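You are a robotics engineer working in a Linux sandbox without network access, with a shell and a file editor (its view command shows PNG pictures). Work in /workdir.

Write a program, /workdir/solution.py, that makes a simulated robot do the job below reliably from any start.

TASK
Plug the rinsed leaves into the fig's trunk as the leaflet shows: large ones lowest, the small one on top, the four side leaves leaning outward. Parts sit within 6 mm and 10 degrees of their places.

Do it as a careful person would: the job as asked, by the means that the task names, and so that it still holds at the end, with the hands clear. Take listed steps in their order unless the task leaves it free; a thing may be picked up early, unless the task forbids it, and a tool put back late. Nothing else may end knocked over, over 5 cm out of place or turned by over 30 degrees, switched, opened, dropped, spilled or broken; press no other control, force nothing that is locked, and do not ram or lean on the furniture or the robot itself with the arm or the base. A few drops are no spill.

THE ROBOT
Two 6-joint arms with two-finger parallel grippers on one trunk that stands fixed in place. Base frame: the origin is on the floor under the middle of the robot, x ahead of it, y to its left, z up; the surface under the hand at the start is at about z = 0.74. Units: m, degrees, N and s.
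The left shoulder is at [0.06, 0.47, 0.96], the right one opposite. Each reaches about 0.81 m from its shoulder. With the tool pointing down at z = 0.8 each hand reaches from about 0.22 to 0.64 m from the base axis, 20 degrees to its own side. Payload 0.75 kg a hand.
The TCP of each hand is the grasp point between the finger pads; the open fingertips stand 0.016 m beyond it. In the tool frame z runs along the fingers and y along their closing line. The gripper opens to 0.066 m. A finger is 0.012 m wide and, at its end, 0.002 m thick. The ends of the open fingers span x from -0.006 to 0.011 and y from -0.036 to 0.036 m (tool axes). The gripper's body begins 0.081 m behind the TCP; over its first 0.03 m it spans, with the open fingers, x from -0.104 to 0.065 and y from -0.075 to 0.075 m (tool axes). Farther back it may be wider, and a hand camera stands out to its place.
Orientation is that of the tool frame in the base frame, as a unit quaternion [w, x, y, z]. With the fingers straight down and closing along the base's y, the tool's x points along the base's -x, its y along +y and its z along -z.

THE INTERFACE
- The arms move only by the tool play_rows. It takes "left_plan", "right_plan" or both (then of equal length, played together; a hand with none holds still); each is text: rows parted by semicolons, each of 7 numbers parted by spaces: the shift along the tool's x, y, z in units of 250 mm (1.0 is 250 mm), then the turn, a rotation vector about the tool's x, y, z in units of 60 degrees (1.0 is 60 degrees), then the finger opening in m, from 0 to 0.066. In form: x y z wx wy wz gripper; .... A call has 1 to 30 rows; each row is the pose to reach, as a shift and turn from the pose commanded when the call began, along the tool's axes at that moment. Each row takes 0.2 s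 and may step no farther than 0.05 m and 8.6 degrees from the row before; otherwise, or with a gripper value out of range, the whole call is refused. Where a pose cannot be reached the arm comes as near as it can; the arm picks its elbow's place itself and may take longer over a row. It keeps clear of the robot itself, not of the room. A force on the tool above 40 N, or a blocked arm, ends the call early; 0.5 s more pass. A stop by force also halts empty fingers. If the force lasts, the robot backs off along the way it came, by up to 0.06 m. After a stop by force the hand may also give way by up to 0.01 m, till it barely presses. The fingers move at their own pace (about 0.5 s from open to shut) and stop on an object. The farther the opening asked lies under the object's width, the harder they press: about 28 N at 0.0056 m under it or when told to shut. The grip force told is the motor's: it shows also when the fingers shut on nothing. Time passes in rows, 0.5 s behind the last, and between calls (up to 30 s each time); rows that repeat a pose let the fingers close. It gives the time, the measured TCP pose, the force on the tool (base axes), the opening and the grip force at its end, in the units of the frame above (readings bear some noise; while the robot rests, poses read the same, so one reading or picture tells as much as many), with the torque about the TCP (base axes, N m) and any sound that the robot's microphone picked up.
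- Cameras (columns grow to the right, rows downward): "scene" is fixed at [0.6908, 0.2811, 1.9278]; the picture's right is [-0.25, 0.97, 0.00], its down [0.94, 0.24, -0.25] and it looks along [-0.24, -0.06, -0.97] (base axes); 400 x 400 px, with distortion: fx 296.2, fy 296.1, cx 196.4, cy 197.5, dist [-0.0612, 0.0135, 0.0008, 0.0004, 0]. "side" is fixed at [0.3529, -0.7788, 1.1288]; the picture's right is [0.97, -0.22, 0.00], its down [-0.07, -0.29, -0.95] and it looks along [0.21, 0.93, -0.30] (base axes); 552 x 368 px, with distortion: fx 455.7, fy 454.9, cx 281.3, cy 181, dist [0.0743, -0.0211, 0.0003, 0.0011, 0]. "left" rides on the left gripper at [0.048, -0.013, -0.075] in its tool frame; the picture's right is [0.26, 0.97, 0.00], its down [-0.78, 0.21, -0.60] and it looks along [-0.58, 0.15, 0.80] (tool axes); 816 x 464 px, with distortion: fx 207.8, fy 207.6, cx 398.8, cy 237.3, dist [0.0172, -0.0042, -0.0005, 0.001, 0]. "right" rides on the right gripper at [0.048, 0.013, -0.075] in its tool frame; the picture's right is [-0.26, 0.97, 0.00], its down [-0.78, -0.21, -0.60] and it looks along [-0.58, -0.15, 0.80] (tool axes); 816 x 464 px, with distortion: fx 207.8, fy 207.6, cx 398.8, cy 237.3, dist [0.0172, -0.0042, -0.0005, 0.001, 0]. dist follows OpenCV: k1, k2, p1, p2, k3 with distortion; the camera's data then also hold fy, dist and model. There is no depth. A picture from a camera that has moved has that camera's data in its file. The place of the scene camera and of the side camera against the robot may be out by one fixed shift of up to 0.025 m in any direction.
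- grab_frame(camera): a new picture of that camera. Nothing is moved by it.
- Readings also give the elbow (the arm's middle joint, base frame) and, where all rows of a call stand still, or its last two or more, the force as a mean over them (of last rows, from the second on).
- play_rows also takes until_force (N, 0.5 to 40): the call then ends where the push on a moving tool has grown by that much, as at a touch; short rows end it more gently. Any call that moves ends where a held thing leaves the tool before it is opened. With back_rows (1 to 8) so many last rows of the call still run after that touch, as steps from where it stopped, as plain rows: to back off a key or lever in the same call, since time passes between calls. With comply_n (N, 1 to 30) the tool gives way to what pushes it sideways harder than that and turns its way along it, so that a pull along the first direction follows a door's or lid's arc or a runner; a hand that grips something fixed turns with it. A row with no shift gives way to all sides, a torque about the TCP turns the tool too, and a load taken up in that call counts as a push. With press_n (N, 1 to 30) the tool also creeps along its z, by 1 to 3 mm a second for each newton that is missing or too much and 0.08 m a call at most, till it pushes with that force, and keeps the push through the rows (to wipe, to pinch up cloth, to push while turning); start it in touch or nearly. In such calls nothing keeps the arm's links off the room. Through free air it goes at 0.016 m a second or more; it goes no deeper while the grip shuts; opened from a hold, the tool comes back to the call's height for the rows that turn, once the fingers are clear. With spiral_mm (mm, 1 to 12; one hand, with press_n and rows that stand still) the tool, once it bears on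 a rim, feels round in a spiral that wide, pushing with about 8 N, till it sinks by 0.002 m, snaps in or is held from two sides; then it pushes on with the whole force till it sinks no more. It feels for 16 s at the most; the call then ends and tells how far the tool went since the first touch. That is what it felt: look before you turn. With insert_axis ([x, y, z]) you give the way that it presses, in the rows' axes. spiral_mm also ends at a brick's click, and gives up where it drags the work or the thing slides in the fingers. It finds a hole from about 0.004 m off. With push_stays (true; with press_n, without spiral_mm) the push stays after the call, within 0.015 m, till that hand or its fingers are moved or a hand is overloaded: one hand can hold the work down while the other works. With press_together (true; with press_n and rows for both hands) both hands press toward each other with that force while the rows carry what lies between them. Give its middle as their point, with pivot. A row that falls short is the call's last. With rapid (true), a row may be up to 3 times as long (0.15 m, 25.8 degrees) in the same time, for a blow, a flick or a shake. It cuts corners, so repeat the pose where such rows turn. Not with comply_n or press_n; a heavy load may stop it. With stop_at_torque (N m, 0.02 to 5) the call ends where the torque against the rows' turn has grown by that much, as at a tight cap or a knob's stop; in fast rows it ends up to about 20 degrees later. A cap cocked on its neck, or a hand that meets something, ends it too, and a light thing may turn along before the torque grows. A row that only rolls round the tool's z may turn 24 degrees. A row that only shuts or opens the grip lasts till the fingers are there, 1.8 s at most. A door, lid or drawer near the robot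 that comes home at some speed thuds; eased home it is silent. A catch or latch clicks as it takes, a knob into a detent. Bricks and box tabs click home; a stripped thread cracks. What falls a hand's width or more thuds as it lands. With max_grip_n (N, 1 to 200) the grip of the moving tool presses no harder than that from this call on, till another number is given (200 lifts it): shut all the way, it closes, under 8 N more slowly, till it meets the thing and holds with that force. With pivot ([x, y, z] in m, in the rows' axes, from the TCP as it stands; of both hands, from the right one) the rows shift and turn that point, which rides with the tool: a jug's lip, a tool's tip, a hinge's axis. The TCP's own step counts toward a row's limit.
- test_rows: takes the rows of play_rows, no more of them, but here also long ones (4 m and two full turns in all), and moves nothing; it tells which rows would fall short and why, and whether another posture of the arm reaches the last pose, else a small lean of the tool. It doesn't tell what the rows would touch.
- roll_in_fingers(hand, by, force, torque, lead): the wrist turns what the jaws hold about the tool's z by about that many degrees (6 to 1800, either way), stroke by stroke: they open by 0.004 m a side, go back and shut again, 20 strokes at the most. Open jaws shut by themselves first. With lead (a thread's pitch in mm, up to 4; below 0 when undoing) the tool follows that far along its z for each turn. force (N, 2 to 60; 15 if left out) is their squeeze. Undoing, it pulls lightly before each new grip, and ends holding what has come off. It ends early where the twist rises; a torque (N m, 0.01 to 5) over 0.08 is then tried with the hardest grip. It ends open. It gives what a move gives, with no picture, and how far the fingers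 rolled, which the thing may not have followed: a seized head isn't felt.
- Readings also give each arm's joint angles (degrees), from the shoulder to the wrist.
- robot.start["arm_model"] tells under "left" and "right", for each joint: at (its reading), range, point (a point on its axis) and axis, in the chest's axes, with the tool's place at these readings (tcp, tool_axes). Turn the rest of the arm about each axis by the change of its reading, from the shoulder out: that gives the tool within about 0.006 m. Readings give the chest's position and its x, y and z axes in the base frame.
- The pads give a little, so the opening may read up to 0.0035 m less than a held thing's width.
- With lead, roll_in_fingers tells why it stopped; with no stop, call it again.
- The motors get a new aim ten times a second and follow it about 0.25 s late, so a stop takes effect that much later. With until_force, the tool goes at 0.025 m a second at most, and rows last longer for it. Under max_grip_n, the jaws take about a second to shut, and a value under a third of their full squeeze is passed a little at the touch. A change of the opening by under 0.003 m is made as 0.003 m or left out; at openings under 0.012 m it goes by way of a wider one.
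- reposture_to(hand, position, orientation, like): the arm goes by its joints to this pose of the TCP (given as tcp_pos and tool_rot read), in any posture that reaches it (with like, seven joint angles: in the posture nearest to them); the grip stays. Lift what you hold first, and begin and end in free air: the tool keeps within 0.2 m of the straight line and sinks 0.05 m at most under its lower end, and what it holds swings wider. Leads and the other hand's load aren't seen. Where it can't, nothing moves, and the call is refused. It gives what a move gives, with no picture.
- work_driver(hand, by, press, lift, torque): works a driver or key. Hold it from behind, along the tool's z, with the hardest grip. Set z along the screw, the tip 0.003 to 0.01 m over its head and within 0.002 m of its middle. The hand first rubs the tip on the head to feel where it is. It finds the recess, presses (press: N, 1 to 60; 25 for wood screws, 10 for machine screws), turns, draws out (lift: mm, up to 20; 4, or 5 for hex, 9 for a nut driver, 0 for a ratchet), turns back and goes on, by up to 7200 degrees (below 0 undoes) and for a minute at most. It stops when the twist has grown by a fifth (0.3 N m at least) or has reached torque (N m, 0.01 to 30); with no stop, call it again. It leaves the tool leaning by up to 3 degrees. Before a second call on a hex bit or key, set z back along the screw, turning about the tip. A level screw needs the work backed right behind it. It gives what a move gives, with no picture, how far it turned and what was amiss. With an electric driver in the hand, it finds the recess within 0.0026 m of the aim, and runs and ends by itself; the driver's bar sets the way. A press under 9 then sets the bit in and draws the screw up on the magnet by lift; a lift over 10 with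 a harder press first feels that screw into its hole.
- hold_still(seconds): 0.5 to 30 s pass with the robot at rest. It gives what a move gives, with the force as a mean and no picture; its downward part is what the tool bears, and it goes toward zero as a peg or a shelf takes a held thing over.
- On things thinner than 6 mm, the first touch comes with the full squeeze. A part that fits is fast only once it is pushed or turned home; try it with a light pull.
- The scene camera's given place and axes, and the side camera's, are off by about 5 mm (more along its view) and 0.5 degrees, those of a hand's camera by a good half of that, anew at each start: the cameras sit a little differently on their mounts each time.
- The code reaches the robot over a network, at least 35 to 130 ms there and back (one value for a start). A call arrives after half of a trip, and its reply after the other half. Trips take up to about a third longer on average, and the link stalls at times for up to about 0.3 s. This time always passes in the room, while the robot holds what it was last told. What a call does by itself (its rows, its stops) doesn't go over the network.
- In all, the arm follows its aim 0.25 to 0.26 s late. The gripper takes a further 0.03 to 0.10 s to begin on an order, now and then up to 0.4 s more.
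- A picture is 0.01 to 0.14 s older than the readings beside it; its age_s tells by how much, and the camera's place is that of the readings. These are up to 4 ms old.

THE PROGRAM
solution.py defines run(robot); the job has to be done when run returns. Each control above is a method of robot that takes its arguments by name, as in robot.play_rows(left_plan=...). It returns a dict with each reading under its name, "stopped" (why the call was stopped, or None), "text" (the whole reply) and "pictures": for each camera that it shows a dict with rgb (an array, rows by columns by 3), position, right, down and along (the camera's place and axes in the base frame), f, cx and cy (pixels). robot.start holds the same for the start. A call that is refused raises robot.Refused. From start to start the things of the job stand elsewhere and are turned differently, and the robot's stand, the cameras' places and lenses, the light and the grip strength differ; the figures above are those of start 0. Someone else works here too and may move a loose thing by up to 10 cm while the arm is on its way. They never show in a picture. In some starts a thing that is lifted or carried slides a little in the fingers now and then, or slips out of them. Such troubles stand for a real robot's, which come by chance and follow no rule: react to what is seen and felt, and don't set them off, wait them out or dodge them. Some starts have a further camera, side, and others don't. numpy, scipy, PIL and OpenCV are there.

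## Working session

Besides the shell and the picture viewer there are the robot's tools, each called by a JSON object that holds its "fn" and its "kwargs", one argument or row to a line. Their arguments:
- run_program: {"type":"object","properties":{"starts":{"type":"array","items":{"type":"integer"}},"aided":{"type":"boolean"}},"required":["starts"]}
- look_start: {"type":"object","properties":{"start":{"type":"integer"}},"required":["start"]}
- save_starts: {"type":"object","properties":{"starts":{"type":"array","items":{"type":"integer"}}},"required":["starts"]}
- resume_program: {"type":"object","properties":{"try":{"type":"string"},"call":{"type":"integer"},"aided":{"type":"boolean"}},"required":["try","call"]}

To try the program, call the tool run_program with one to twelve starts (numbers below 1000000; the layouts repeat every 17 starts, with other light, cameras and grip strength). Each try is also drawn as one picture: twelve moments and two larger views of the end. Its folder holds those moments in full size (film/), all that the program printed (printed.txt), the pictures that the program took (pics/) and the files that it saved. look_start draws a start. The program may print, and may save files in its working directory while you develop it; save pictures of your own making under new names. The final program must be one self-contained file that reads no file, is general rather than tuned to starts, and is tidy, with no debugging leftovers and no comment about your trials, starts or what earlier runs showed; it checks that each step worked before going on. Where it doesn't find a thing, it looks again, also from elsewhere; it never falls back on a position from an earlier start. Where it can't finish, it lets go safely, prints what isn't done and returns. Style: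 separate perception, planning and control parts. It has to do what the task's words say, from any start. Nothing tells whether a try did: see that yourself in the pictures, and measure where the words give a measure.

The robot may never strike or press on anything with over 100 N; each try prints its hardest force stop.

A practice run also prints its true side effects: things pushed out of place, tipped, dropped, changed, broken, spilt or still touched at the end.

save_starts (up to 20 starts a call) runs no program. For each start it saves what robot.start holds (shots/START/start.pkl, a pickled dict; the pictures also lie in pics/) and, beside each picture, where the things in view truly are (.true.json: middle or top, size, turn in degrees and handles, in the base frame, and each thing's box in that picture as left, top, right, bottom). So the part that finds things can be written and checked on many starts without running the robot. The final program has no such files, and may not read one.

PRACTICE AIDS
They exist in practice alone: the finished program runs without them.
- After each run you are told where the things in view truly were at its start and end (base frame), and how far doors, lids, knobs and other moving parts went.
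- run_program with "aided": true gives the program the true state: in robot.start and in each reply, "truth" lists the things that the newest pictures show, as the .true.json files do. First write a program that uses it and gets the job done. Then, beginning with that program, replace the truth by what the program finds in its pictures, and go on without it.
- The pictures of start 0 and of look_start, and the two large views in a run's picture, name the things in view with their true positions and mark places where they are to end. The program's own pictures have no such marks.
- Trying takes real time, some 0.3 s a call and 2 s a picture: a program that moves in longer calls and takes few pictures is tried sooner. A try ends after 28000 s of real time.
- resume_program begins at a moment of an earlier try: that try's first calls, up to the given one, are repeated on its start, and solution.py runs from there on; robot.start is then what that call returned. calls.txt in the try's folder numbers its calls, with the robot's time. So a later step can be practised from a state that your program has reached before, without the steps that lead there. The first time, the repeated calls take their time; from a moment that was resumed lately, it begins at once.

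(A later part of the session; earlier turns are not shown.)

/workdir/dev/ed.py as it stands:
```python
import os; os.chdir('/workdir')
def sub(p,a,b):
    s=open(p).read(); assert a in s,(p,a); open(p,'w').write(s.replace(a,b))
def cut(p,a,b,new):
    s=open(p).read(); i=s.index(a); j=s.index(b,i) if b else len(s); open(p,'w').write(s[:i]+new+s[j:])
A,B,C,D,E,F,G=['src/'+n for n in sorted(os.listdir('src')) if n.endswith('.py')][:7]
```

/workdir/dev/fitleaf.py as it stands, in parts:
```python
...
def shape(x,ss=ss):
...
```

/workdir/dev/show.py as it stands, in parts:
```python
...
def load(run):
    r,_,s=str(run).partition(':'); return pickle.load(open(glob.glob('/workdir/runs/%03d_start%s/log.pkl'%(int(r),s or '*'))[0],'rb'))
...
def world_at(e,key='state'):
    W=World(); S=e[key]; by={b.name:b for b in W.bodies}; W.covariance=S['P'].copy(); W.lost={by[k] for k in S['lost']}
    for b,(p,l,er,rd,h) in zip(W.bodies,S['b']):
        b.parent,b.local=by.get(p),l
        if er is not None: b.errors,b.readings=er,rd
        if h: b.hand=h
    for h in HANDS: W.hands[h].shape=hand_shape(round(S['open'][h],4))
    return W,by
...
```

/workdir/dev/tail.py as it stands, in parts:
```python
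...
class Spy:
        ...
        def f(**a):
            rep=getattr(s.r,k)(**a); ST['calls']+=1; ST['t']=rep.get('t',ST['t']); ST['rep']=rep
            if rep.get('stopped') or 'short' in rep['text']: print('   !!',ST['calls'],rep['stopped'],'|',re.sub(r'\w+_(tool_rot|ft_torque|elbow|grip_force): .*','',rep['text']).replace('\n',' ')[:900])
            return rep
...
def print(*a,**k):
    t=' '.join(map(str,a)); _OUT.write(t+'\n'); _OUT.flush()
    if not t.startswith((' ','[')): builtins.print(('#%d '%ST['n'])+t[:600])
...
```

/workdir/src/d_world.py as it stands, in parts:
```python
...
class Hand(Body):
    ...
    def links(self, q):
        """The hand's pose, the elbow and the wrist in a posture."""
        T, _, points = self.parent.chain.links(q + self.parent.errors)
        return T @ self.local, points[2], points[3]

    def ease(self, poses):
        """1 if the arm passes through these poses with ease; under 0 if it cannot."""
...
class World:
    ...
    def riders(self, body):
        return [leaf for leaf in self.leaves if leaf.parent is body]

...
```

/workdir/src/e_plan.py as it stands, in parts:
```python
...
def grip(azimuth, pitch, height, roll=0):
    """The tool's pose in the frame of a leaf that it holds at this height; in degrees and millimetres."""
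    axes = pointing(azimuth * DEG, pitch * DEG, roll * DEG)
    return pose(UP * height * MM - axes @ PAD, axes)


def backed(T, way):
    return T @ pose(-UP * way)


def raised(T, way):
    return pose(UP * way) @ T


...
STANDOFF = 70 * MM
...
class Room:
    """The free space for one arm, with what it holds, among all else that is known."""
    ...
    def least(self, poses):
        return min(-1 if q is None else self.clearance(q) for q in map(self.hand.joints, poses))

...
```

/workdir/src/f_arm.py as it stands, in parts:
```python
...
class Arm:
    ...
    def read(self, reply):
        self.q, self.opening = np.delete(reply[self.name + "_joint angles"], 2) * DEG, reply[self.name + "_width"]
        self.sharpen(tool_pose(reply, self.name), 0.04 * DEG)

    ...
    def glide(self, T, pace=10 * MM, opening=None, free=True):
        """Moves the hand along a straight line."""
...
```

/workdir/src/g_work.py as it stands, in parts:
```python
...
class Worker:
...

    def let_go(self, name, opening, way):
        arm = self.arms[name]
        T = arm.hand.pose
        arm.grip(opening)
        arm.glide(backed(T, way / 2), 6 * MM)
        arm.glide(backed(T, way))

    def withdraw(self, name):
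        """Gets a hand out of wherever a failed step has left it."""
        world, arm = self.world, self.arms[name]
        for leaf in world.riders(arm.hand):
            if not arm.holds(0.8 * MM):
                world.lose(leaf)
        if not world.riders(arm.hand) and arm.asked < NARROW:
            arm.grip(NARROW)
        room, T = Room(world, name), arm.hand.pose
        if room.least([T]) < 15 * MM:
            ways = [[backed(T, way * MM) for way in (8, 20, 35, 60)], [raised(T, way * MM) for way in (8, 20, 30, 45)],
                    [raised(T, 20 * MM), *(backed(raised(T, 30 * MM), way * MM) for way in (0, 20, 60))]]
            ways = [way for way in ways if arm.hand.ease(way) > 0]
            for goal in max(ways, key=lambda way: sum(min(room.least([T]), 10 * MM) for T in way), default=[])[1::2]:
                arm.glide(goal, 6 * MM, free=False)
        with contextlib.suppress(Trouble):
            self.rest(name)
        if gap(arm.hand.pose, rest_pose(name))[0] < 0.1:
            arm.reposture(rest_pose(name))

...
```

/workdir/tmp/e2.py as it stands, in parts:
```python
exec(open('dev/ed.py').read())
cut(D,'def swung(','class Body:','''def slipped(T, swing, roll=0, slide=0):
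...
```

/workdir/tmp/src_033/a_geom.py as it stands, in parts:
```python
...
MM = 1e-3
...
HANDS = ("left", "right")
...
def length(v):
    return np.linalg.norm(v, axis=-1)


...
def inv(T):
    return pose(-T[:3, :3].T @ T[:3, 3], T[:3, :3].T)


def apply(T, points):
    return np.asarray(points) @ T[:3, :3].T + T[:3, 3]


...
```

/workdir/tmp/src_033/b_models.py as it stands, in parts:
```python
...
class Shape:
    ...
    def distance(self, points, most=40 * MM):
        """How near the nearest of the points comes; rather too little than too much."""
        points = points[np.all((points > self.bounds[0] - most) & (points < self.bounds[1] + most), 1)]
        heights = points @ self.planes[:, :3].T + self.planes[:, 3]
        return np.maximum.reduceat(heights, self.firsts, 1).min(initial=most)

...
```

{"fn": "run_program", "kwargs": {
  "starts": [99,100,101,102,103,104,105,106,107,108,109,110]
}}

```text
start 99: the program ran to its end; ended at 874 s after 557 calls; force stops 0; side effects: none; picture: runs/038_start99/film.png
truly, at the start (base frame, m): potted fig trunk middle [0.613, -0.089, 0.829], turned -113.0 degrees; medium fig leaf middle [0.455, 0.26, 0.8], turned 25.0 degrees; small fig leaf middle [0.479, 0.155, 0.801], turned 25.0 degrees; large fig leaf middle [0.563, 0.078, 0.795], turned 25.0 degrees; large fig leaf middle [0.604, -0.287, 0.795], turned -25.0 degrees; medium fig leaf middle [0.541, -0.373, 0.8], turned -25.0 degrees; drying block middle [0.466, 0.149, 0.751], turned -65.0 degrees; drying block middle [0.529, -0.31, 0.751], turned -115.0 degrees
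truly, at the end (base frame, m): potted fig trunk middle [0.586, -0.076, 0.829], turned -119.0 degrees; medium fig leaf middle [0.528, -0.045, 0.923], turned 151.0 degrees; small fig leaf middle [0.573, -0.069, 0.957], turned 151.0 degrees; large fig leaf middle [0.627, 0.001, 0.891], turned 61.0 degrees; large fig leaf middle [0.543, -0.15, 0.891], turned -119.0 degrees; medium fig leaf middle [0.643, -0.108, 0.923], turned -29.0 degrees; drying block middle [0.465, 0.15, 0.751], turned -65.0 degrees; drying block middle [0.528, -0.311, 0.751], turned -115.0 degrees
#255 undone [] back True [31.  6.] END calls 557 pics 255 t 873.6 real 1481 cpu 161

start 100: the program ran to its end; ended at 827 s after 531 calls; force stops 0; side effects: none; picture: runs/038_start100/film.png
truly, at the start (base frame, m): potted fig trunk middle [0.614, -0.071, 0.829], turned -116.0 degrees; medium fig leaf middle [0.447, 0.284, 0.8], turned 23.0 degrees; small fig leaf middle [0.466, 0.178, 0.801], turned 23.0 degrees; large fig leaf middle [0.547, 0.098, 0.795], turned 23.0 degrees; large fig leaf middle [0.585, -0.223, 0.795], turned -29.0 degrees; medium fig leaf middle [0.517, -0.305, 0.8], turned -29.0 degrees; drying block middle [0.453, 0.173, 0.751], turned -67.0 degrees
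truly, at the end (base frame, m): potted fig trunk middle [0.603, -0.058, 0.829], turned -113.0 degrees; medium fig leaf middle [0.542, -0.034, 0.923], turned 157.0 degrees; small fig leaf middle [0.589, -0.055, 0.957], turned 157.0 degrees; large fig leaf middle [0.635, 0.022, 0.891], turned 67.0 degrees; large fig leaf middle [0.569, -0.138, 0.891], turned -113.0 degrees; medium fig leaf middle [0.664, -0.082, 0.923], turned -23.0 degrees; drying block middle [0.457, 0.173, 0.751], turned -67.0 degrees; drying block middle [0.508, -0.242, 0.751], turned -119.0 degrees
#239 undone [] back True [17.  4.] END calls 531 pics 239 t 827.2 real 1393 cpu 148

start 101: the program ran to its end; ended at 919 s after 608 calls; force stops 0; side effects: none; picture: runs/038_start101/film.png
truly, at the start (base frame, m): potted fig trunk middle [0.597, -0.082, 0.829], turned -116.0 degrees; medium fig leaf middle [0.489, 0.326, 0.8], turned -25.0 degrees; small fig leaf middle [0.423, 0.241, 0.801], turned -25.0 degrees; large fig leaf middle [0.419, 0.127, 0.795], turned -25.0 degrees; large fig leaf middle [0.543, -0.305, 0.795], turned 32.0 degrees; medium fig leaf middle [0.582, -0.405, 0.8], turned 32.0 degrees; drying block middle [0.41, 0.247, 0.751], turned -115.0 degrees
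truly, at the end (base frame, m): potted fig trunk middle [0.572, -0.067, 0.829], turned -107.0 degrees; medium fig leaf middle [0.509, -0.049, 0.923], turned 162.0 degrees; small fig leaf middle [0.558, -0.063, 0.957], turned 163.0 degrees; large fig leaf middle [0.596, 0.016, 0.891], turned 72.0 degrees; large fig leaf middle [0.546, -0.149, 0.891], turned -107.0 degrees; medium fig leaf middle [0.635, -0.084, 0.923], turned -18.0 degrees; drying block middle [0.411, 0.268, 0.751], turned -114.0 degrees
#49 Trying again: the large leaf of the long block has slid in the fingers.
#272 undone [] back True [30. 10.] END calls 608 pics 272 t 918.7 real 1555 cpu 178

start 102: the program ran to its end; ended at 850 s after 579 calls; force stops 0; side effects: none; picture: runs/038_start102/film.png
truly, at the start (base frame, m): potted fig trunk middle [0.593, -0.051, 0.829], turned -85.0 degrees; medium fig leaf middle [0.523, 0.287, 0.8], turned 10.0 degrees; small fig leaf middle [0.518, 0.18, 0.801], turned 10.0 degrees; large fig leaf middle [0.579, 0.084, 0.795], turned 10.0 degrees; large fig leaf middle [0.521, -0.213, 0.795], turned 1.0 degrees; medium fig leaf middle [0.501, -0.318, 0.8], turned 1.0 degrees; drying block middle [0.463, -0.266, 0.751], turned -89.0 degrees; drying block middle [0.504, 0.177, 0.751], turned -80.0 degrees
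truly, at the end (base frame, m): potted fig trunk middle [0.593, -0.058, 0.829], turned -85.0 degrees; medium fig leaf middle [0.658, -0.053, 0.923], turned 5.0 degrees; small fig leaf middle [0.607, -0.057, 0.957], turned 5.0 degrees; large fig leaf middle [0.583, 0.028, 0.891], turned 95.0 degrees; large fig leaf middle [0.6, -0.144, 0.891], turned -85.0 degrees; medium fig leaf middle [0.527, -0.063, 0.923], turned -175.0 degrees; drying block middle [0.462, -0.267, 0.751], turned -89.0 degrees; drying block middle [0.504, 0.178, 0.751], turned -81.0 degrees
#249 undone [] back True [6. 1.] END calls 579 pics 249 t 849.8 real 1479 cpu 175

start 103: the program ran to its end; ended at 849 s after 581 calls; force stops 0; side effects: none; picture: runs/038_start103/film.png
truly, at the start (base frame, m): potted fig trunk middle [0.585, -0.07, 0.829], turned -76.0 degrees; medium fig leaf middle [0.498, 0.267, 0.8], turned 18.0 degrees; small fig leaf middle [0.508, 0.16, 0.801], turned 18.0 degrees; large fig leaf middle [0.582, 0.073, 0.795], turned 18.0 degrees; large fig leaf middle [0.479, -0.225, 0.795], turned 20.0 degrees; medium fig leaf middle [0.494, -0.331, 0.8], turned 20.0 degrees; drying block middle [0.494, 0.156, 0.751], turned -72.0 degrees; drying block middle [0.442, -0.294, 0.751], turned -70.0 degrees
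truly, at the end (base frame, m): potted fig trunk middle [0.583, -0.07, 0.829], turned -72.0 degrees; medium fig leaf middle [0.646, -0.051, 0.923], turned 18.0 degrees; small fig leaf middle [0.569, -0.075, 0.957], turned -162.0 degrees; large fig leaf middle [0.555, 0.012, 0.891], turned 108.0 degrees; large fig leaf middle [0.61, -0.152, 0.891], turned -72.0 degrees; medium fig leaf middle [0.521, -0.091, 0.923], turned -162.0 degrees; drying block middle [0.443, -0.294, 0.751], turned -71.0 degrees; drying block middle [0.494, 0.156, 0.751], turned -72.0 degrees
#272 undone [] back True [2. 3.] END calls 581 pics 272 t 849.1 real 1508 cpu 160

start 104: the program ran to its end; ended at 876 s after 561 calls; force stops 0; side effects: none; picture: runs/038_start104/film.png
truly, at the start (base frame, m): potted fig trunk middle [0.595, -0.037, 0.829], turned -77.0 degrees; medium fig leaf middle [0.443, 0.304, 0.8], turned 9.0 degrees; small fig leaf middle [0.437, 0.197, 0.801], turned 9.0 degrees; large fig leaf middle [0.498, 0.1, 0.795], turned 9.0 degrees; large fig leaf middle [0.482, -0.195, 0.795], turned 19.0 degrees; medium fig leaf middle [0.496, -0.301, 0.8], turned 19.0 degrees; drying block middle [0.444, -0.264, 0.751], turned -71.0 degrees; drying block middle [0.423, 0.195, 0.751], turned -81.0 degrees
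truly, at the end (base frame, m): potted fig trunk middle [0.595, -0.041, 0.829], turned -77.0 degrees; medium fig leaf middle [0.659, -0.027, 0.923], turned 13.0 degrees; small fig leaf middle [0.61, -0.038, 0.957], turned 13.0 degrees; large fig leaf middle [0.577, 0.043, 0.891], turned 103.0 degrees; large fig leaf middle [0.614, -0.125, 0.891], turned -77.0 degrees; medium fig leaf middle [0.532, -0.057, 0.923], turned -167.0 degrees; drying block middle [0.424, 0.195, 0.751], turned -81.0 degrees; drying block middle [0.444, -0.264, 0.751], turned -71.0 degrees
#242 undone [] back True [4. 0.] END calls 561 pics 242 t 875.7 real 1474 cpu 155

start 105: the program ran to its end; ended at 850 s after 568 calls; force stops 0; side effects: none; picture: runs/038_start105/film.png
truly, at the start (base frame, m): potted fig trunk middle [0.611, -0.035, 0.829], turned -116.0 degrees; medium fig leaf middle [0.594, 0.34, 0.8], turned -31.0 degrees; small fig leaf middle [0.52, 0.262, 0.801], turned -31.0 degrees; large fig leaf middle [0.503, 0.15, 0.795], turned -31.0 degrees; large fig leaf middle [0.571, -0.225, 0.795], turned 24.0 degrees; medium fig leaf middle [0.596, -0.329, 0.8], turned 24.0 degrees; drying block middle [0.508, 0.27, 0.751], turned -121.0 degrees; drying block middle [0.54, -0.297, 0.751], turned -66.0 degrees
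truly, at the end (base frame, m): potted fig trunk middle [0.586, -0.023, 0.829], turned -119.0 degrees; medium fig leaf middle [0.529, 0.008, 0.923], turned 151.0 degrees; small fig leaf middle [0.572, -0.018, 0.957], turned 151.0 degrees; large fig leaf middle [0.627, 0.053, 0.891], turned 61.0 degrees; large fig leaf middle [0.544, -0.099, 0.891], turned -119.0 degrees; medium fig leaf middle [0.642, -0.057, 0.923], turned -29.0 degrees; drying block middle [0.507, 0.27, 0.751], turned -121.0 degrees; drying block middle [0.54, -0.297, 0.751], turned -66.0 degrees
#259 undone [] back True [29.  0.] END calls 568 pics 259 t 850.2 real 1432 cpu 157

start 106: the program ran to its end; ended at 765 s after 535 calls; force stops 0; side effects: none; picture: runs/038_start106/film.png
truly, at the start (base frame, m): potted fig trunk middle [0.605, -0.067, 0.829], turned -124.0 degrees; medium fig leaf middle [0.534, 0.294, 0.8], turned -10.0 degrees; small fig leaf middle [0.494, 0.194, 0.801], turned -10.0 degrees; large fig leaf middle [0.52, 0.083, 0.795], turned -10.0 degrees; large fig leaf middle [0.564, -0.269, 0.795], turned -28.0 degrees; medium fig leaf middle [0.496, -0.352, 0.8], turned -28.0 degrees; drying block middle [0.48, 0.196, 0.751], turned -100.0 degrees; drying block middle [0.488, -0.288, 0.751], turned -118.0 degrees
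truly, at the end (base frame, m): potted fig trunk middle [0.583, -0.072, 0.829], turned -121.0 degrees; medium fig leaf middle [0.526, -0.04, 0.923], turned 149.0 degrees; small fig leaf middle [0.569, -0.066, 0.957], turned 149.0 degrees; large fig leaf middle [0.626, 0.003, 0.891], turned 59.0 degrees; large fig leaf middle [0.538, -0.146, 0.891], turned -121.0 degrees; medium fig leaf middle [0.64, -0.104, 0.923], turned -31.0 degrees; drying block middle [0.487, -0.289, 0.751], turned -118.0 degrees; drying block middle [0.479, 0.196, 0.751], turned -100.0 degrees
#258 undone [] back True [23.  5.] END calls 535 pics 258 t 765.4 real 1408 cpu 154

start 107: the program ran to its end; ended at 1029 s after 645 calls; force stops 0; side effects: none; picture: runs/038_start107/film.png
truly, at the start (base frame, m): potted fig trunk middle [0.622, -0.096, 0.829], turned -90.0 degrees; medium fig leaf middle [0.449, 0.302, 0.8], turned 16.0 degrees; small fig leaf middle [0.456, 0.195, 0.801], turned 16.0 degrees; large fig leaf middle [0.527, 0.106, 0.795], turned 16.0 degrees; large fig leaf middle [0.495, -0.252, 0.795], turned -1.0 degrees; medium fig leaf middle [0.472, -0.357, 0.8], turned -1.0 degrees; drying block middle [0.442, 0.191, 0.751], turned -74.0 degrees; drying block middle [0.436, -0.304, 0.751], turned -91.0 degrees
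truly, at the end (base frame, m): potted fig trunk middle [0.613, -0.069, 0.829], turned -79.0 degrees; medium fig leaf middle [0.677, -0.054, 0.923], turned 11.0 degrees; small fig leaf middle [0.599, -0.074, 0.957], turned -169.0 degrees; large fig leaf middle [0.595, 0.015, 0.891], turned 101.0 degrees; large fig leaf middle [0.629, -0.154, 0.891], turned -79.0 degrees; medium fig leaf middle [0.549, -0.084, 0.923], turned -169.0 degrees; drying block middle [0.444, 0.193, 0.751], turned -74.0 degrees; drying block middle [0.435, -0.304, 0.751], turned -91.0 degrees
#228 Trying again: the small leaf of the long block has slid in the fingers.
#243 Trying again: the right hand missed the small leaf of the long block.
#294 undone [] back True [28. 12.] END calls 645 pics 294 t 1029.4 real 1713 cpu 202

start 108: the program ran to its end; ended at 819 s after 545 calls; force stops 0; side effects: none; picture: runs/038_start108/film.png
truly, at the start (base frame, m): potted fig trunk middle [0.582, -0.028, 0.829], turned -66.0 degrees; medium fig leaf middle [0.513, 0.351, 0.8], turned 18.0 degrees; small fig leaf middle [0.524, 0.244, 0.801], turned 18.0 degrees; large fig leaf middle [0.598, 0.158, 0.795], turned 18.0 degrees; large fig leaf middle [0.546, -0.189, 0.795], turned -27.0 degrees; medium fig leaf middle [0.479, -0.273, 0.8], turned -27.0 degrees; drying block middle [0.47, -0.209, 0.751], turned -117.0 degrees; drying block middle [0.51, 0.24, 0.751], turned -72.0 degrees
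truly, at the end (base frame, m): potted fig trunk middle [0.582, -0.033, 0.829], turned -67.0 degrees; medium fig leaf middle [0.643, -0.008, 0.923], turned 23.0 degrees; small fig leaf middle [0.596, -0.028, 0.957], turned 23.0 degrees; large fig leaf middle [0.547, 0.046, 0.891], turned 113.0 degrees; large fig leaf middle [0.617, -0.112, 0.891], turned -67.0 degrees; medium fig leaf middle [0.522, -0.058, 0.923], turned -157.0 degrees; drying block middle [0.47, -0.209, 0.751], turned -117.0 degrees; drying block middle [0.51, 0.24, 0.751], turned -72.0 degrees
#244 undone [] back True [4. 1.] END calls 545 pics 244 t 818.9 real 1406 cpu 160

start 109: the program ran to its end; ended at 892 s after 566 calls; force stops 0; side effects: none; picture: runs/038_start109/film.png
truly, at the start (base frame, m): potted fig trunk middle [0.606, -0.098, 0.829], turned -114.0 degrees; medium fig leaf middle [0.519, 0.344, 0.8], turned 21.0 degrees; small fig leaf middle [0.536, 0.238, 0.801], turned 21.0 degrees; large fig leaf middle [0.615, 0.156, 0.795], turned 21.0 degrees; large fig leaf middle [0.58, -0.29, 0.795], turned -31.0 degrees; medium fig leaf middle [0.509, -0.369, 0.8], turned -31.0 degrees; drying block middle [0.504, -0.305, 0.751], turned -121.0 degrees
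truly, at the end (base frame, m): potted fig trunk middle [0.58, -0.08, 0.829], turned -116.0 degrees; medium fig leaf middle [0.521, -0.053, 0.923], turned 153.0 degrees; small fig leaf middle [0.567, -0.074, 0.957], turned 153.0 degrees; large fig leaf middle [0.617, -0.002, 0.891], turned 63.0 degrees; large fig leaf middle [0.541, -0.157, 0.891], turned -116.0 degrees; medium fig leaf middle [0.64, -0.108, 0.923], turned -27.0 degrees; drying block middle [0.501, -0.307, 0.751], turned -121.0 degrees; drying block middle [0.521, 0.234, 0.751], turned -69.0 degrees
#262 undone [] back True [31.  1.] END calls 566 pics 262 t 892.5 real 1485 cpu 173

start 110: the program ran to its end; ended at 887 s after 586 calls; force stops 0; side effects: none; picture: runs/038_start110/film.png
truly, at the start (base frame, m): potted fig trunk middle [0.62, -0.049, 0.829], turned -123.0 degrees; medium fig leaf middle [0.431, 0.319, 0.8], turned 5.0 degrees; small fig leaf middle [0.417, 0.212, 0.801], turned 5.0 degrees; large fig leaf middle [0.471, 0.112, 0.795], turned 5.0 degrees; large fig leaf middle [0.545, -0.227, 0.795], turned -26.0 degrees; medium fig leaf middle [0.48, -0.312, 0.8], turned -26.0 degrees; drying block middle [0.403, 0.211, 0.751], turned -85.0 degrees; drying block middle [0.47, -0.248, 0.751], turned -116.0 degrees
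truly, at the end (base frame, m): potted fig trunk middle [0.62, -0.079, 0.829], turned -131.0 degrees; medium fig leaf middle [0.569, -0.037, 0.923], turned 138.0 degrees; small fig leaf middle [0.608, -0.071, 0.957], turned 138.0 degrees; large fig leaf middle [0.676, -0.013, 0.891], turned 48.0 degrees; large fig leaf middle [0.564, -0.144, 0.891], turned -132.0 degrees; medium fig leaf middle [0.67, -0.121, 0.923], turned -42.0 degrees; drying block middle [0.404, 0.211, 0.751], turned -85.0 degrees; drying block middle [0.469, -0.249, 0.751], turned -116.0 degrees
#269 undone [] back True [29.  4.] END calls 586 pics 269 t 886.7 real 1516 cpu 172
```

```bash
cd /workdir; for s in 101 107; do echo == $s; grep -E "^\[|Trying|STAGED|TIP" runs/038_start$s/trace.txt | grep -v "survey\|enter\|plant\|release" | sed -E 's/^\[(c[0-9]+).*\] /\1 /; s/ leaf of.*//' | tr '\n' ';' | cut -c1-1500; echo; done; awk '/#226 /,/#247 /' runs/038_start107/trace.txt | grep -v "sees \(long\|short\|left\|right\)\|withdraw\|rest " | cut -c1-130;  grep "s sees long block" runs/038_start101/trace.txt | cut -c1-100; grep -h TIP runs/038*/trace.txt | tr -d '[]' | awk '{r=sqrt($2*$2+$3*$3); if(r>m)m=r; if(z==""||$4>z)z=$4} END{print m,z}'
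```

```text
== 101
c0 set_up ;c11 carry_pot ;c37 draw large;c52 hand_over large;c83 hand_over large;c108 line_up large;Trying again: the large;c114 recover ;c122 hand_over large;c156 hand_over large;c179 line_up large;c199 push_home large;    TIP [  0.2  -0.2 -18.1];c212 draw large;c233 hand_over large;c255 hand_over large;c290 line_up large;c316 push_home large;    TIP [ -0.2  -0.3 -18.9];c326 draw medium;c339 hand_over medium;c361 hand_over medium;c386 line_up medium;c410 push_home medium;    TIP [ -0.6   0.2 -18. ];c420 draw medium;c439 hand_over medium;c464 hand_over medium;c484 line_up medium;c529 push_home medium;    TIP [  0.3   0.8 -18. ];c539 draw small;c558 line_up small;c579 push_home small;    TIP [  0.1  -0.2 -17.5];c589 put_pot_back ;c589 push_pot right;c604 inspect ;c604 leave ;c604 recover ;

== 107
c0 set_up ;c11 carry_pot ;c37 draw large;c49 hand_over large;c78 hand_over large;c103 line_up large;c121 push_home large;    TIP [ -0.8  -0.1 -18.5];c131 draw large;c145 hand_over large;c166 hand_over large;c190 line_up large;c215 push_home large;c234 push_home large;c258 push_home large;    TIP [  0.3   1.1 -18.5];c268 draw medium;c285 hand_over medium;c308 hand_over medium;c328 line_up medium;c345 push_home medium;    TIP [ -0.7  -0.6 -17.5];c355 draw medium;c371 hand_over medium;c397 hand_over medium;c418 line_up medium;c440 push_home medium;    TIP [ -0.8  -0.2 -18. ];c450 draw small;c465 line_up small;Trying again: the small;c472 recover ;c480 carry_pot ;c505 hand_over small;Trying again: the right hand missed the small;c523 recover ;c530 hand_over small;c532 hand_over small;c563 hand_over small;c586 line_up small;c615 push_home small;    TIP [ -0.5   1.  -18.3];c628 put_pot_back ;c628 push_pot left;c641 inspect ;c641 leave ;c641 recover ;

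   #226 l sees small leaf : True n120 s0.90 WIDE(0.71) m1 [-0.2  0.8 -2.5  4.3 -0.1  1. ]
    glide l [ 0.1 -0.1  3.4  0.4] F [-7.  8. -1.]
   #227 l sees pot: True n252 s0.85 m1 [-1.1  2.1 -0.4  0.2  0.3  0.6]
 [c471 t726 r1308 cpu143] check_hold small leaf of the long block
   #228 l sees small leaf : True n124 s0.87 WIDE(0.70) m1 [ 0.3  0.9 -2.9  3.6 -1.1 -3. ]
Trying again: the small leaf of the long block has slid in the fingers.
[c472 t726 r1309 cpu143] recover 
[c479 t746 r1326 cpu144] survey 
   #229 s sees pot: True n312 s0.81 m0 [-0.2 -0.2  0.1 -0.1  0.  -0. ]
[c480 t746 r1327 cpu144] plant small leaf of the long block
[c480 t746 r1328 cpu145] carry_pot 
 [c480 t746 r1328 cpu145] take right pot pot
 [c480 t746 r1328 cpu145] travel right
   #230 r sees pot: True n253 s0.81 m0 [ 0.3  1.3  0.2  0.1 -0.1 -0.1]
    glide r [ 0.4 -0.1 -0.5  0.3] F [-5. -3.  3.]
   #231 r sees pot: True n244 s0.79 m1 [-0.5 -0.1  0.4  0.2  0.3 -0.1]
    glide r [-0.9  1.1  0.4  0.4] F [-5. -2.  3.]
   #232 r sees pot: True n217 s0.82 m0 [-0.1 -0.2 -0.4 -0.   0.  -0.1]
    glide r [ 0.7 -0.8 -2.3  0.4] F [-3. -2.  1.]
    settle [ 0.7 -0.8 -2.3  0.4] x1 [-1.1 -0.3  0.1  0.6]
   #233 r sees pot: True n211 s0.76 m0 [ 0.2 -0.1  0.3 -0.1 -0.   0.1]
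    grip r 0 -> 0.0118
    glide r [0.8 1.1 4.2 0.7] F [-6. -7.  5.]
    skim [[0, 1, 1, 1, 2, 2, 11, 2, 2, 2, 2], [14, 16, 18, 19, 20, 20, 10, 8, 8, 8, -9]] [-0.3 -1.2  2.1  1.2]
 [c501 t776 r1370 cpu147] let_go right
    grip r 0.026000000000000002 -> 0.026
    glide r [ 0.6  0.5 -3.4  0.2] F [ 4.  7. -7.]
    glide r [ 0.1 -0.4 -2.   0.2] F [ 3.  5. -6.]
   #234 r sees pot: True n252 s0.80 m2 [ 4.1  2.1  2.3  0.4 -1.9  0.4]
[c505 t782 r1378 cpu147] hand_over small leaf of the long block
 [c505 t782 r1379 cpu148] travel left
 [c506 t787 r1384 cpu148] check_hold small leaf of the long block
   #235 l sees small leaf : True n128 s0.82 WIDE(0.34) m13 [ 4.9 12.9 -4.  25.4 -8.3  0.8]
 [c507 t787 r1386 cpu148] take right small leaf of the long block small leaf of the long block
 [c507 t787 r1386 cpu148] travel right
   #236 r sees small leaf : False n74 s0.46 m2 [ 0.9  3.7  5.4 -3.5 -4.6 -0.6]
   #237 l sees small leaf : True n100 s0.86 m1 [-0.  -0.6 -0.6  0.6 -0.   0.2]
    held az -105 pitch 39 roll -2 pad [-0.9  2.7 30.9]
    glide r [-0.1  0.4 -0.1  0.6] F [-0. -4.  2.]
   #238 r sees small leaf : True n109 s0.64 WIDE(0.46) m5 [ -3.7  -6.2  -1.2 -23.1   4.8   1.7]
   #239 l sees small leaf : True n103 s0.86 WIDE(0.64) m2 [-1.5 -8.6  3.9 -9.8  2.2  0.1]
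    held az -107 pitch 44 roll -3 pad [-1.   0.6 31.9]
    glide r [-0.6  0.5 -0.   0.4] F [-0.  0.  3.]
   #240 r sees small leaf : False n109 s0.34 m1 [ 1.5 -0.8 -0.1  1.  -0.1  0.2]
   #241 l sees small leaf : True n110 s0.87 m0 [-0.  -0.2 -0.2 -0.1  0.1  0.2]
    held az -107 pitch 44 roll -3 pad [-1.   0.7 32.1]
    glide r [-0.5  0.4  0.4  0.3] F [-2. -5.  2.]
   #242 r sees small leaf : True n106 s0.35 m3 [ 1.9 -1.   0.3 -0.8  0.2  0.1]
   #243 l sees small leaf : True n109 s0.81 m0 [-0.   0.   0.1  0.1  0.   0.1]
    held az -107 pitch 45 roll -3 pad [-1.   1.1 32.1]
    grip r 0 -> 0.0
 [c520 t804 r1415 cpu153] let_go right
    grip r 0.018000000000000002 -> 0.018
    glide r [0.4 0.2 0.2 0.3] F [ 1.  5. -5.]
    glide r [ 1.3 -0.6  0.6  0.3] F [ 1.  4. -4.]
Trying again: the right hand missed the small leaf of the long block.
[c523 t810 r1420 cpu153] recover 
[c529 t822 r1431 cpu153] survey 
   #244 s sees pot: True n321 s0.66 m2 [ 2.1 -0.9  0.1 -0.1  0.   1.4]
[c530 t822 r1433 cpu154] plant small leaf of the long block
[c530 t822 r1433 cpu154] hand_over small leaf of the long block
 [c530 t822 r1435 cpu154] travel left
 [c531 t828 r1440 cpu154] check_hold small leaf of the long block
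   #245 l sees small leaf : True n93 s0.69 WIDE(0.31) m4 [ 1.7  2.8 -0.2 13.4 -4.9 -0.7]
   #245 l sees small leaf : True n102 s0.76 m7 [ 0.8  6.6 -6.9  5.7 -4.6 13.1]
[c532 t828 r1452 cpu163] hand_over small leaf of the long block
 [c532 t828 r1452 cpu163] travel left
 [c533 t839 r1461 cpu163] check_hold small leaf of the long block
   #246 l sees small leaf : True n107 s0.80 m1 [-0.1  0.6  0.2 -0.7 -0.2  0.3]
   #246 l sees small leaf : True n100 s0.93 WIDE(0.88) m6 [-0.3  5.1 -7.3 -1.  -0.3  5.7]
 [c534 t839 r1473 cpu172] take right small leaf of the long block small leaf of the long block
 [c534 t839 r1473 cpu172] travel right
   #247 r sees small leaf : True n85 s0.78 WIDE(0.73) m1 [  6.6 -11.8   5.5  -4.2  -0.8   1.4]
   #5 s sees long block: True n242 s0.82 m0 [ 0.2 -0.6  1.8 -0.  -0.   0. ]
   #50 s sees long block: True n203 s0.74 m0 [ 0.  -0.4  1.   0.1  0.  -0.1]
   #93 s sees long block: False n114 s0.13 m0 [-0.  -0.   0.1  0.  -0.  -0. ]
   #94 s sees long block: True n200 s0.81 WIDE(0.17) m12 [-8.6 18.6  0.5  0.  -0.1  1.2]
   #144 s sees long block: True n201 s0.81 m0 [ 0.2 -0.1  0.4  0.1 -0.  -0. ]
   #190 s sees long block: True n155 s0.77 m0 [ 0.1  0.   0.2  0.1 -0.  -0.1]
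   #246 s sees long block: True n67 s0.95 m0 [-0.   0.  -0.1  0.   0.  -0. ]
   #267 s sees long block: True n73 s1.00 m0 [-0.   0.   0.1  0.1  0.  -0. ]
   #271 s sees long block: True n77 s0.97 m0 [-0.   0.1 -0.   0.1  0.  -0. ]
3.39559 -16.
```

```bash
cd /workdir && awk '/\[c179 .*line_up/,/#94 /' runs/038_start101/trace.txt | grep -v "sees \(large\|pot\|short\)" | cut -c1-130; cat > tmp/s13.py <<'E'
exec(open('/workdir/dev/show.py').read().split("if __name__")[0])
D=load(sys.argv[1]); L={e['n']:e for e in D['log']}
for n in range(int(sys.argv[2]),int(sys.argv[3])):
    W,by=world_at(L[n],'state'); out=[]
    for h in HANDS:
        H=W.hands[h]; T,el,wr=H.links(H.parent.readings)
        for b in [W.blocks[0],*W.riders(W.blocks[0])]:
            c=apply(b.pose,b.shape.cloud); d=H.shape.distance(apply(inv(T),c)); f=wr-el; o=c-el; e=length(o-np.clip(o@f/(f@f),0,1)[:,None]*f).min()
            if d<.03 or e<.07: out.append('%s-%s %.0f fore %.0f'%(h[0],b.name[:5],d*1e3,e*1e3))
    if out: print(n,L[n]['call'],out)
E
python3 tmp/s13.py 38:101 50 95
```

```text
[c179 t265 r526 cpu60] line_up large leaf of the long block
 [c179 t265 r526 cpu60] travel left
 [c181 t272 r537 cpu61] check_hold large leaf of the long block
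    glide l [-0.6 -0.4  2.1  0.1] F [-5.  3.  2.]
 [c184 t275 r544 cpu61] check_hold large leaf of the long block
    glide l [ 0.4 -0.1  0.1  0.4] F [-4.  4.  2.]
 [c186 t278 r548 cpu62] view right
[c188 t287 r557 cpu62] enter large leaf of the long block
    in seat [-0.4 -1.  26.5 -0.1 -0.1  0.5] tip [-0.4 -1.1  8.5] pot tilt 0.1
    settle [ 0.2 -0.6  4.1  0.6] x1 [ 0.6 -0.6  0.4  0.9]
    in seat [ 0.8  0.  22.9  0.7 -0.5  0.8] tip [1.  0.2 4.9] pot tilt 0.1
    settle [-0.   0.7  0.5  1.4] x1 [ 0.4 -0.4  1.1  0.6]
    in seat [-0.4 -0.6 23.7 -0.  -0.3  0.4] tip [-0.4 -0.6  5.7] pot tilt 0.1
    in seat [ 0.2  0.2 15.9  0.6 -0.2  0.7] tip [ 0.2  0.4 -2.1] pot tilt 0.2
[c199 t295 r586 cpu67] push_home large leaf of the long block
    glide l [ 1.  -0.5  2.9  0.1] F [-6.  5.  4.]
    glide l [-0.  -0.1  0.   0.1] F [-2.  1.  0.]
    TIP [  0.2  -0.2 -18.1]
[c203 t300 r596 cpu68] release large leaf of the long block
 [c203 t300 r596 cpu68] let_go left
    grip l 0.016 -> 0.0163
    glide l [ 0.7 -0.5 -3.8  0.4] F [ 6. -4. -6.]
    glide l [-1.7 -2.9 -1.6  0.3] F [ 5. -4. -4.]
[c208 t307 r604 cpu68] survey 
   #93 s sees long block: False n114 s0.13 m0 [-0.  -0.   0.1  0.  -0.  -0. ]
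 [c209 t307 r607 cpu69] rest left
 [c210 t312 r611 cpu69] rest right
   #94 s sees long block: True n200 s0.81 WIDE(0.17) m12 [-8.6 18.6  0.5  0.  -0.1  1.2]
64 155 ['l-small 25 fore 142']
65 156 ['l-small 26 fore 142']
77 181 ['l-small 22 fore 54']
78 182 ['l-small 19 fore 52']
79 184 ['l-small 22 fore 60']
80 185 ['l-small 21 fore 61']
81 189 ['l-small 22 fore 70']
82 190 ['l-small 23 fore 70']
83 192 ['l-small 22 fore 69']
84 193 ['l-small 22 fore 69']
85 195 ['l-small 22 fore 69']
86 196 ['l-small 22 fore 70']
87 198 ['l-small 21 fore 64']
88 199 ['l-small 21 fore 65']
89 202 ['l-small 19 fore 55']
90 203 ['l-small 19 fore 55']
91 207 ['l-mediu 26 fore 71', 'l-small -11 fore 19']
92 208 ['l-mediu 26 fore 71', 'l-small -10 fore 20']
93 209 ['l-mediu 26 fore 71', 'l-small -10 fore 20']
```

View /workdir/runs/038_start101/film.png

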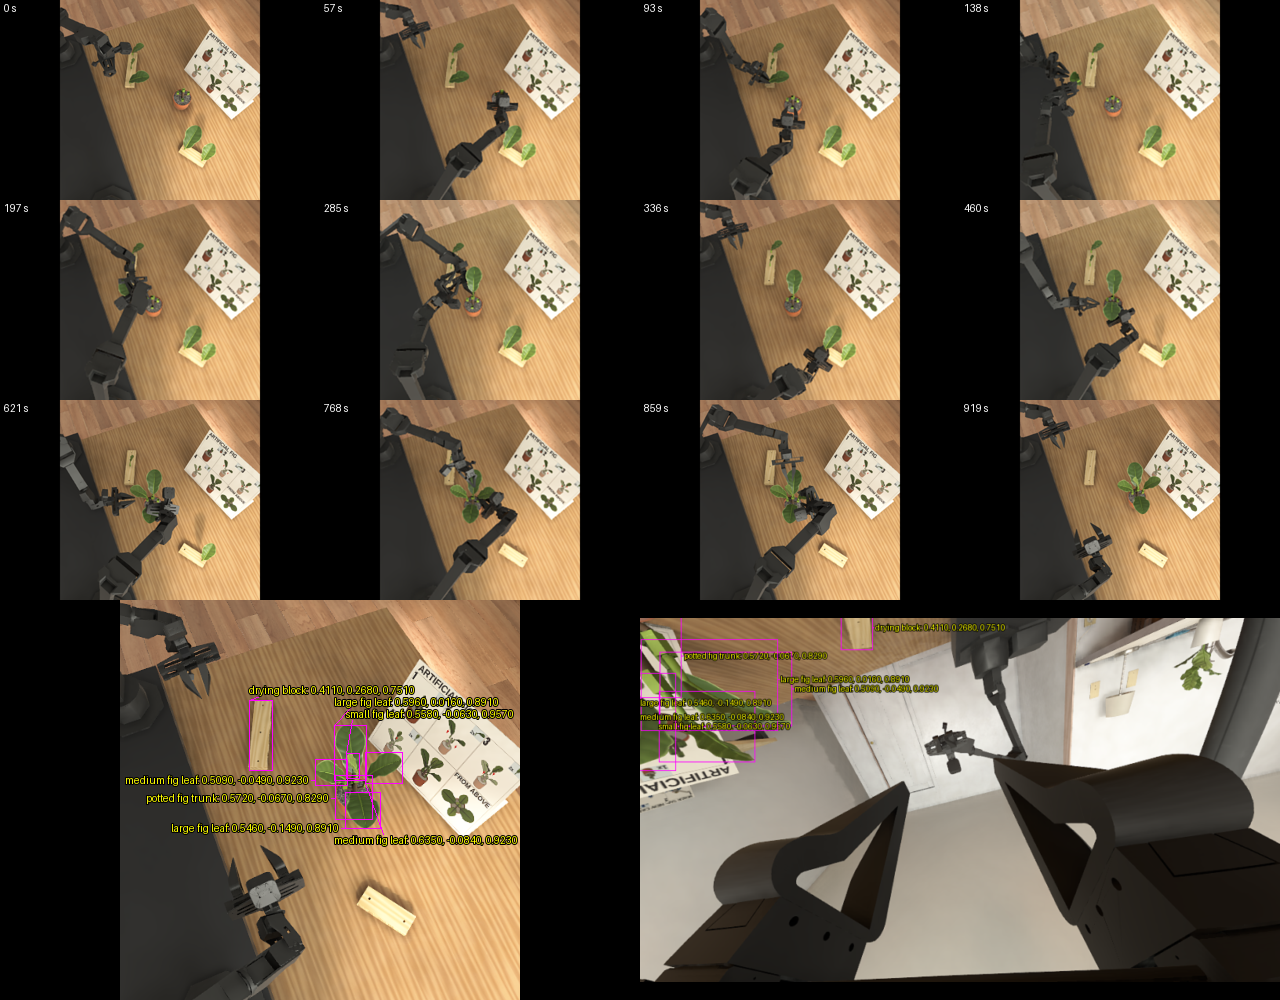

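```bash
cd /workdir && python3 - <<'E'
exec(open('dev/ed.py').read())
cut(G,'    def let_go(self, name, opening, way):','    def withdraw(','''    def let_go(self, name, opening):
        """Opens the fingers and draws the hand back; it also rises where that leaves it more room."""
        arm = self.arms[name]
        start = arm.hand.pose
        arm.grip(opening)
        arm.glide(backed(start, 25 * MM), 6 * MM)
        room, ends = Room(self.world, name), [raised(backed(start, STANDOFF), rise * MM) for rise in (0, 16, 32)]
        arm.glide(max(ends, key=lambda T: min(room.least([T]), arm.hand.ease([T]), 15 * MM)))

''')
import re
s=open(G).read(); s,n=re.subn(r'(self\.let_go\([^\n]*), STANDOFF\)',r'\1)',s); print(n); open(G,'w').write(s)
E
grep -n "let_go" src/g_work.py; ./build.sh; awk 'length>120' src/*.py
cat > tmp/s14.py <<'E'
exec(open('/workdir/dev/show.py').read().split("if __name__")[0])
for f in sorted(sum([glob.glob('/workdir/runs/%s_start*/log.pkl'%a) for a in sys.argv[1:]],[])):
    D=pickle.load(open(f,'rb')); worst={}
    for e in D['log'][6:]:
        W,by=world_at(e,'state')
        for h in HANDS:
            H=W.hands[h]; T,el,wr=H.links(H.parent.readings)
            for b in [x for k in W.blocks for x in (k,*W.riders(k))]:
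                c=apply(b.pose,b.shape.cloud); c=c[apply(inv(T),c)[:,2]<-.06]
                if not len(c): continue
                d=H.shape.distance(apply(inv(T),c)); v=wr-el; o=c-el; d=min(d,length(o-np.clip(o@v/(v@v),0,1)[:,None]*v).min()-.035)
                k=h[0]+'-'+b.name[:5]
                if d<.004 and d<worst.get(k,(1,))[0]/1e3: worst[k]=(round(d*1e3),e['n'])
    print(f[14:26],worst)
E
python3 tmp/s14.py 035 038
```

```text
5
169:            self.let_go(name, opening)
175:    def let_go(self, name, opening):
226:            self.let_go(name, AJAR)
252:            self.let_go(name, NARROW + 4 * MM)
309:        self.let_go(giver, NARROW + 4 * MM)
389:        self.let_go(leaf.hand, NARROW)
Still running in the background as job /tmp/bash_jobs.1000/b711870a8aed (pid 11125).
```

```bash
tail -25 /tmp/bash_jobs.1000/b711870a8aed/stdout
```

```text
389:        self.let_go(leaf.hand, NARROW)
035_start87/ {}
035_start88/ {}
035_start89/ {}
035_start90/ {}
035_start91/ {}
035_start92/ {}
035_start93/ {}
035_start94/ {}
035_start95/ {'l-small': (-2, 57)}
035_start96/ {}
035_start97/ {}
035_start98/ {}
038_start100 {}
038_start101 {'l-small': (-16, 91)}
038_start102 {}
038_start103 {}
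038_start104 {}
038_start105 {}
038_start106 {}
038_start107 {}
038_start108 {}
038_start109 {}
038_start110 {}
038_start99/ {}
```

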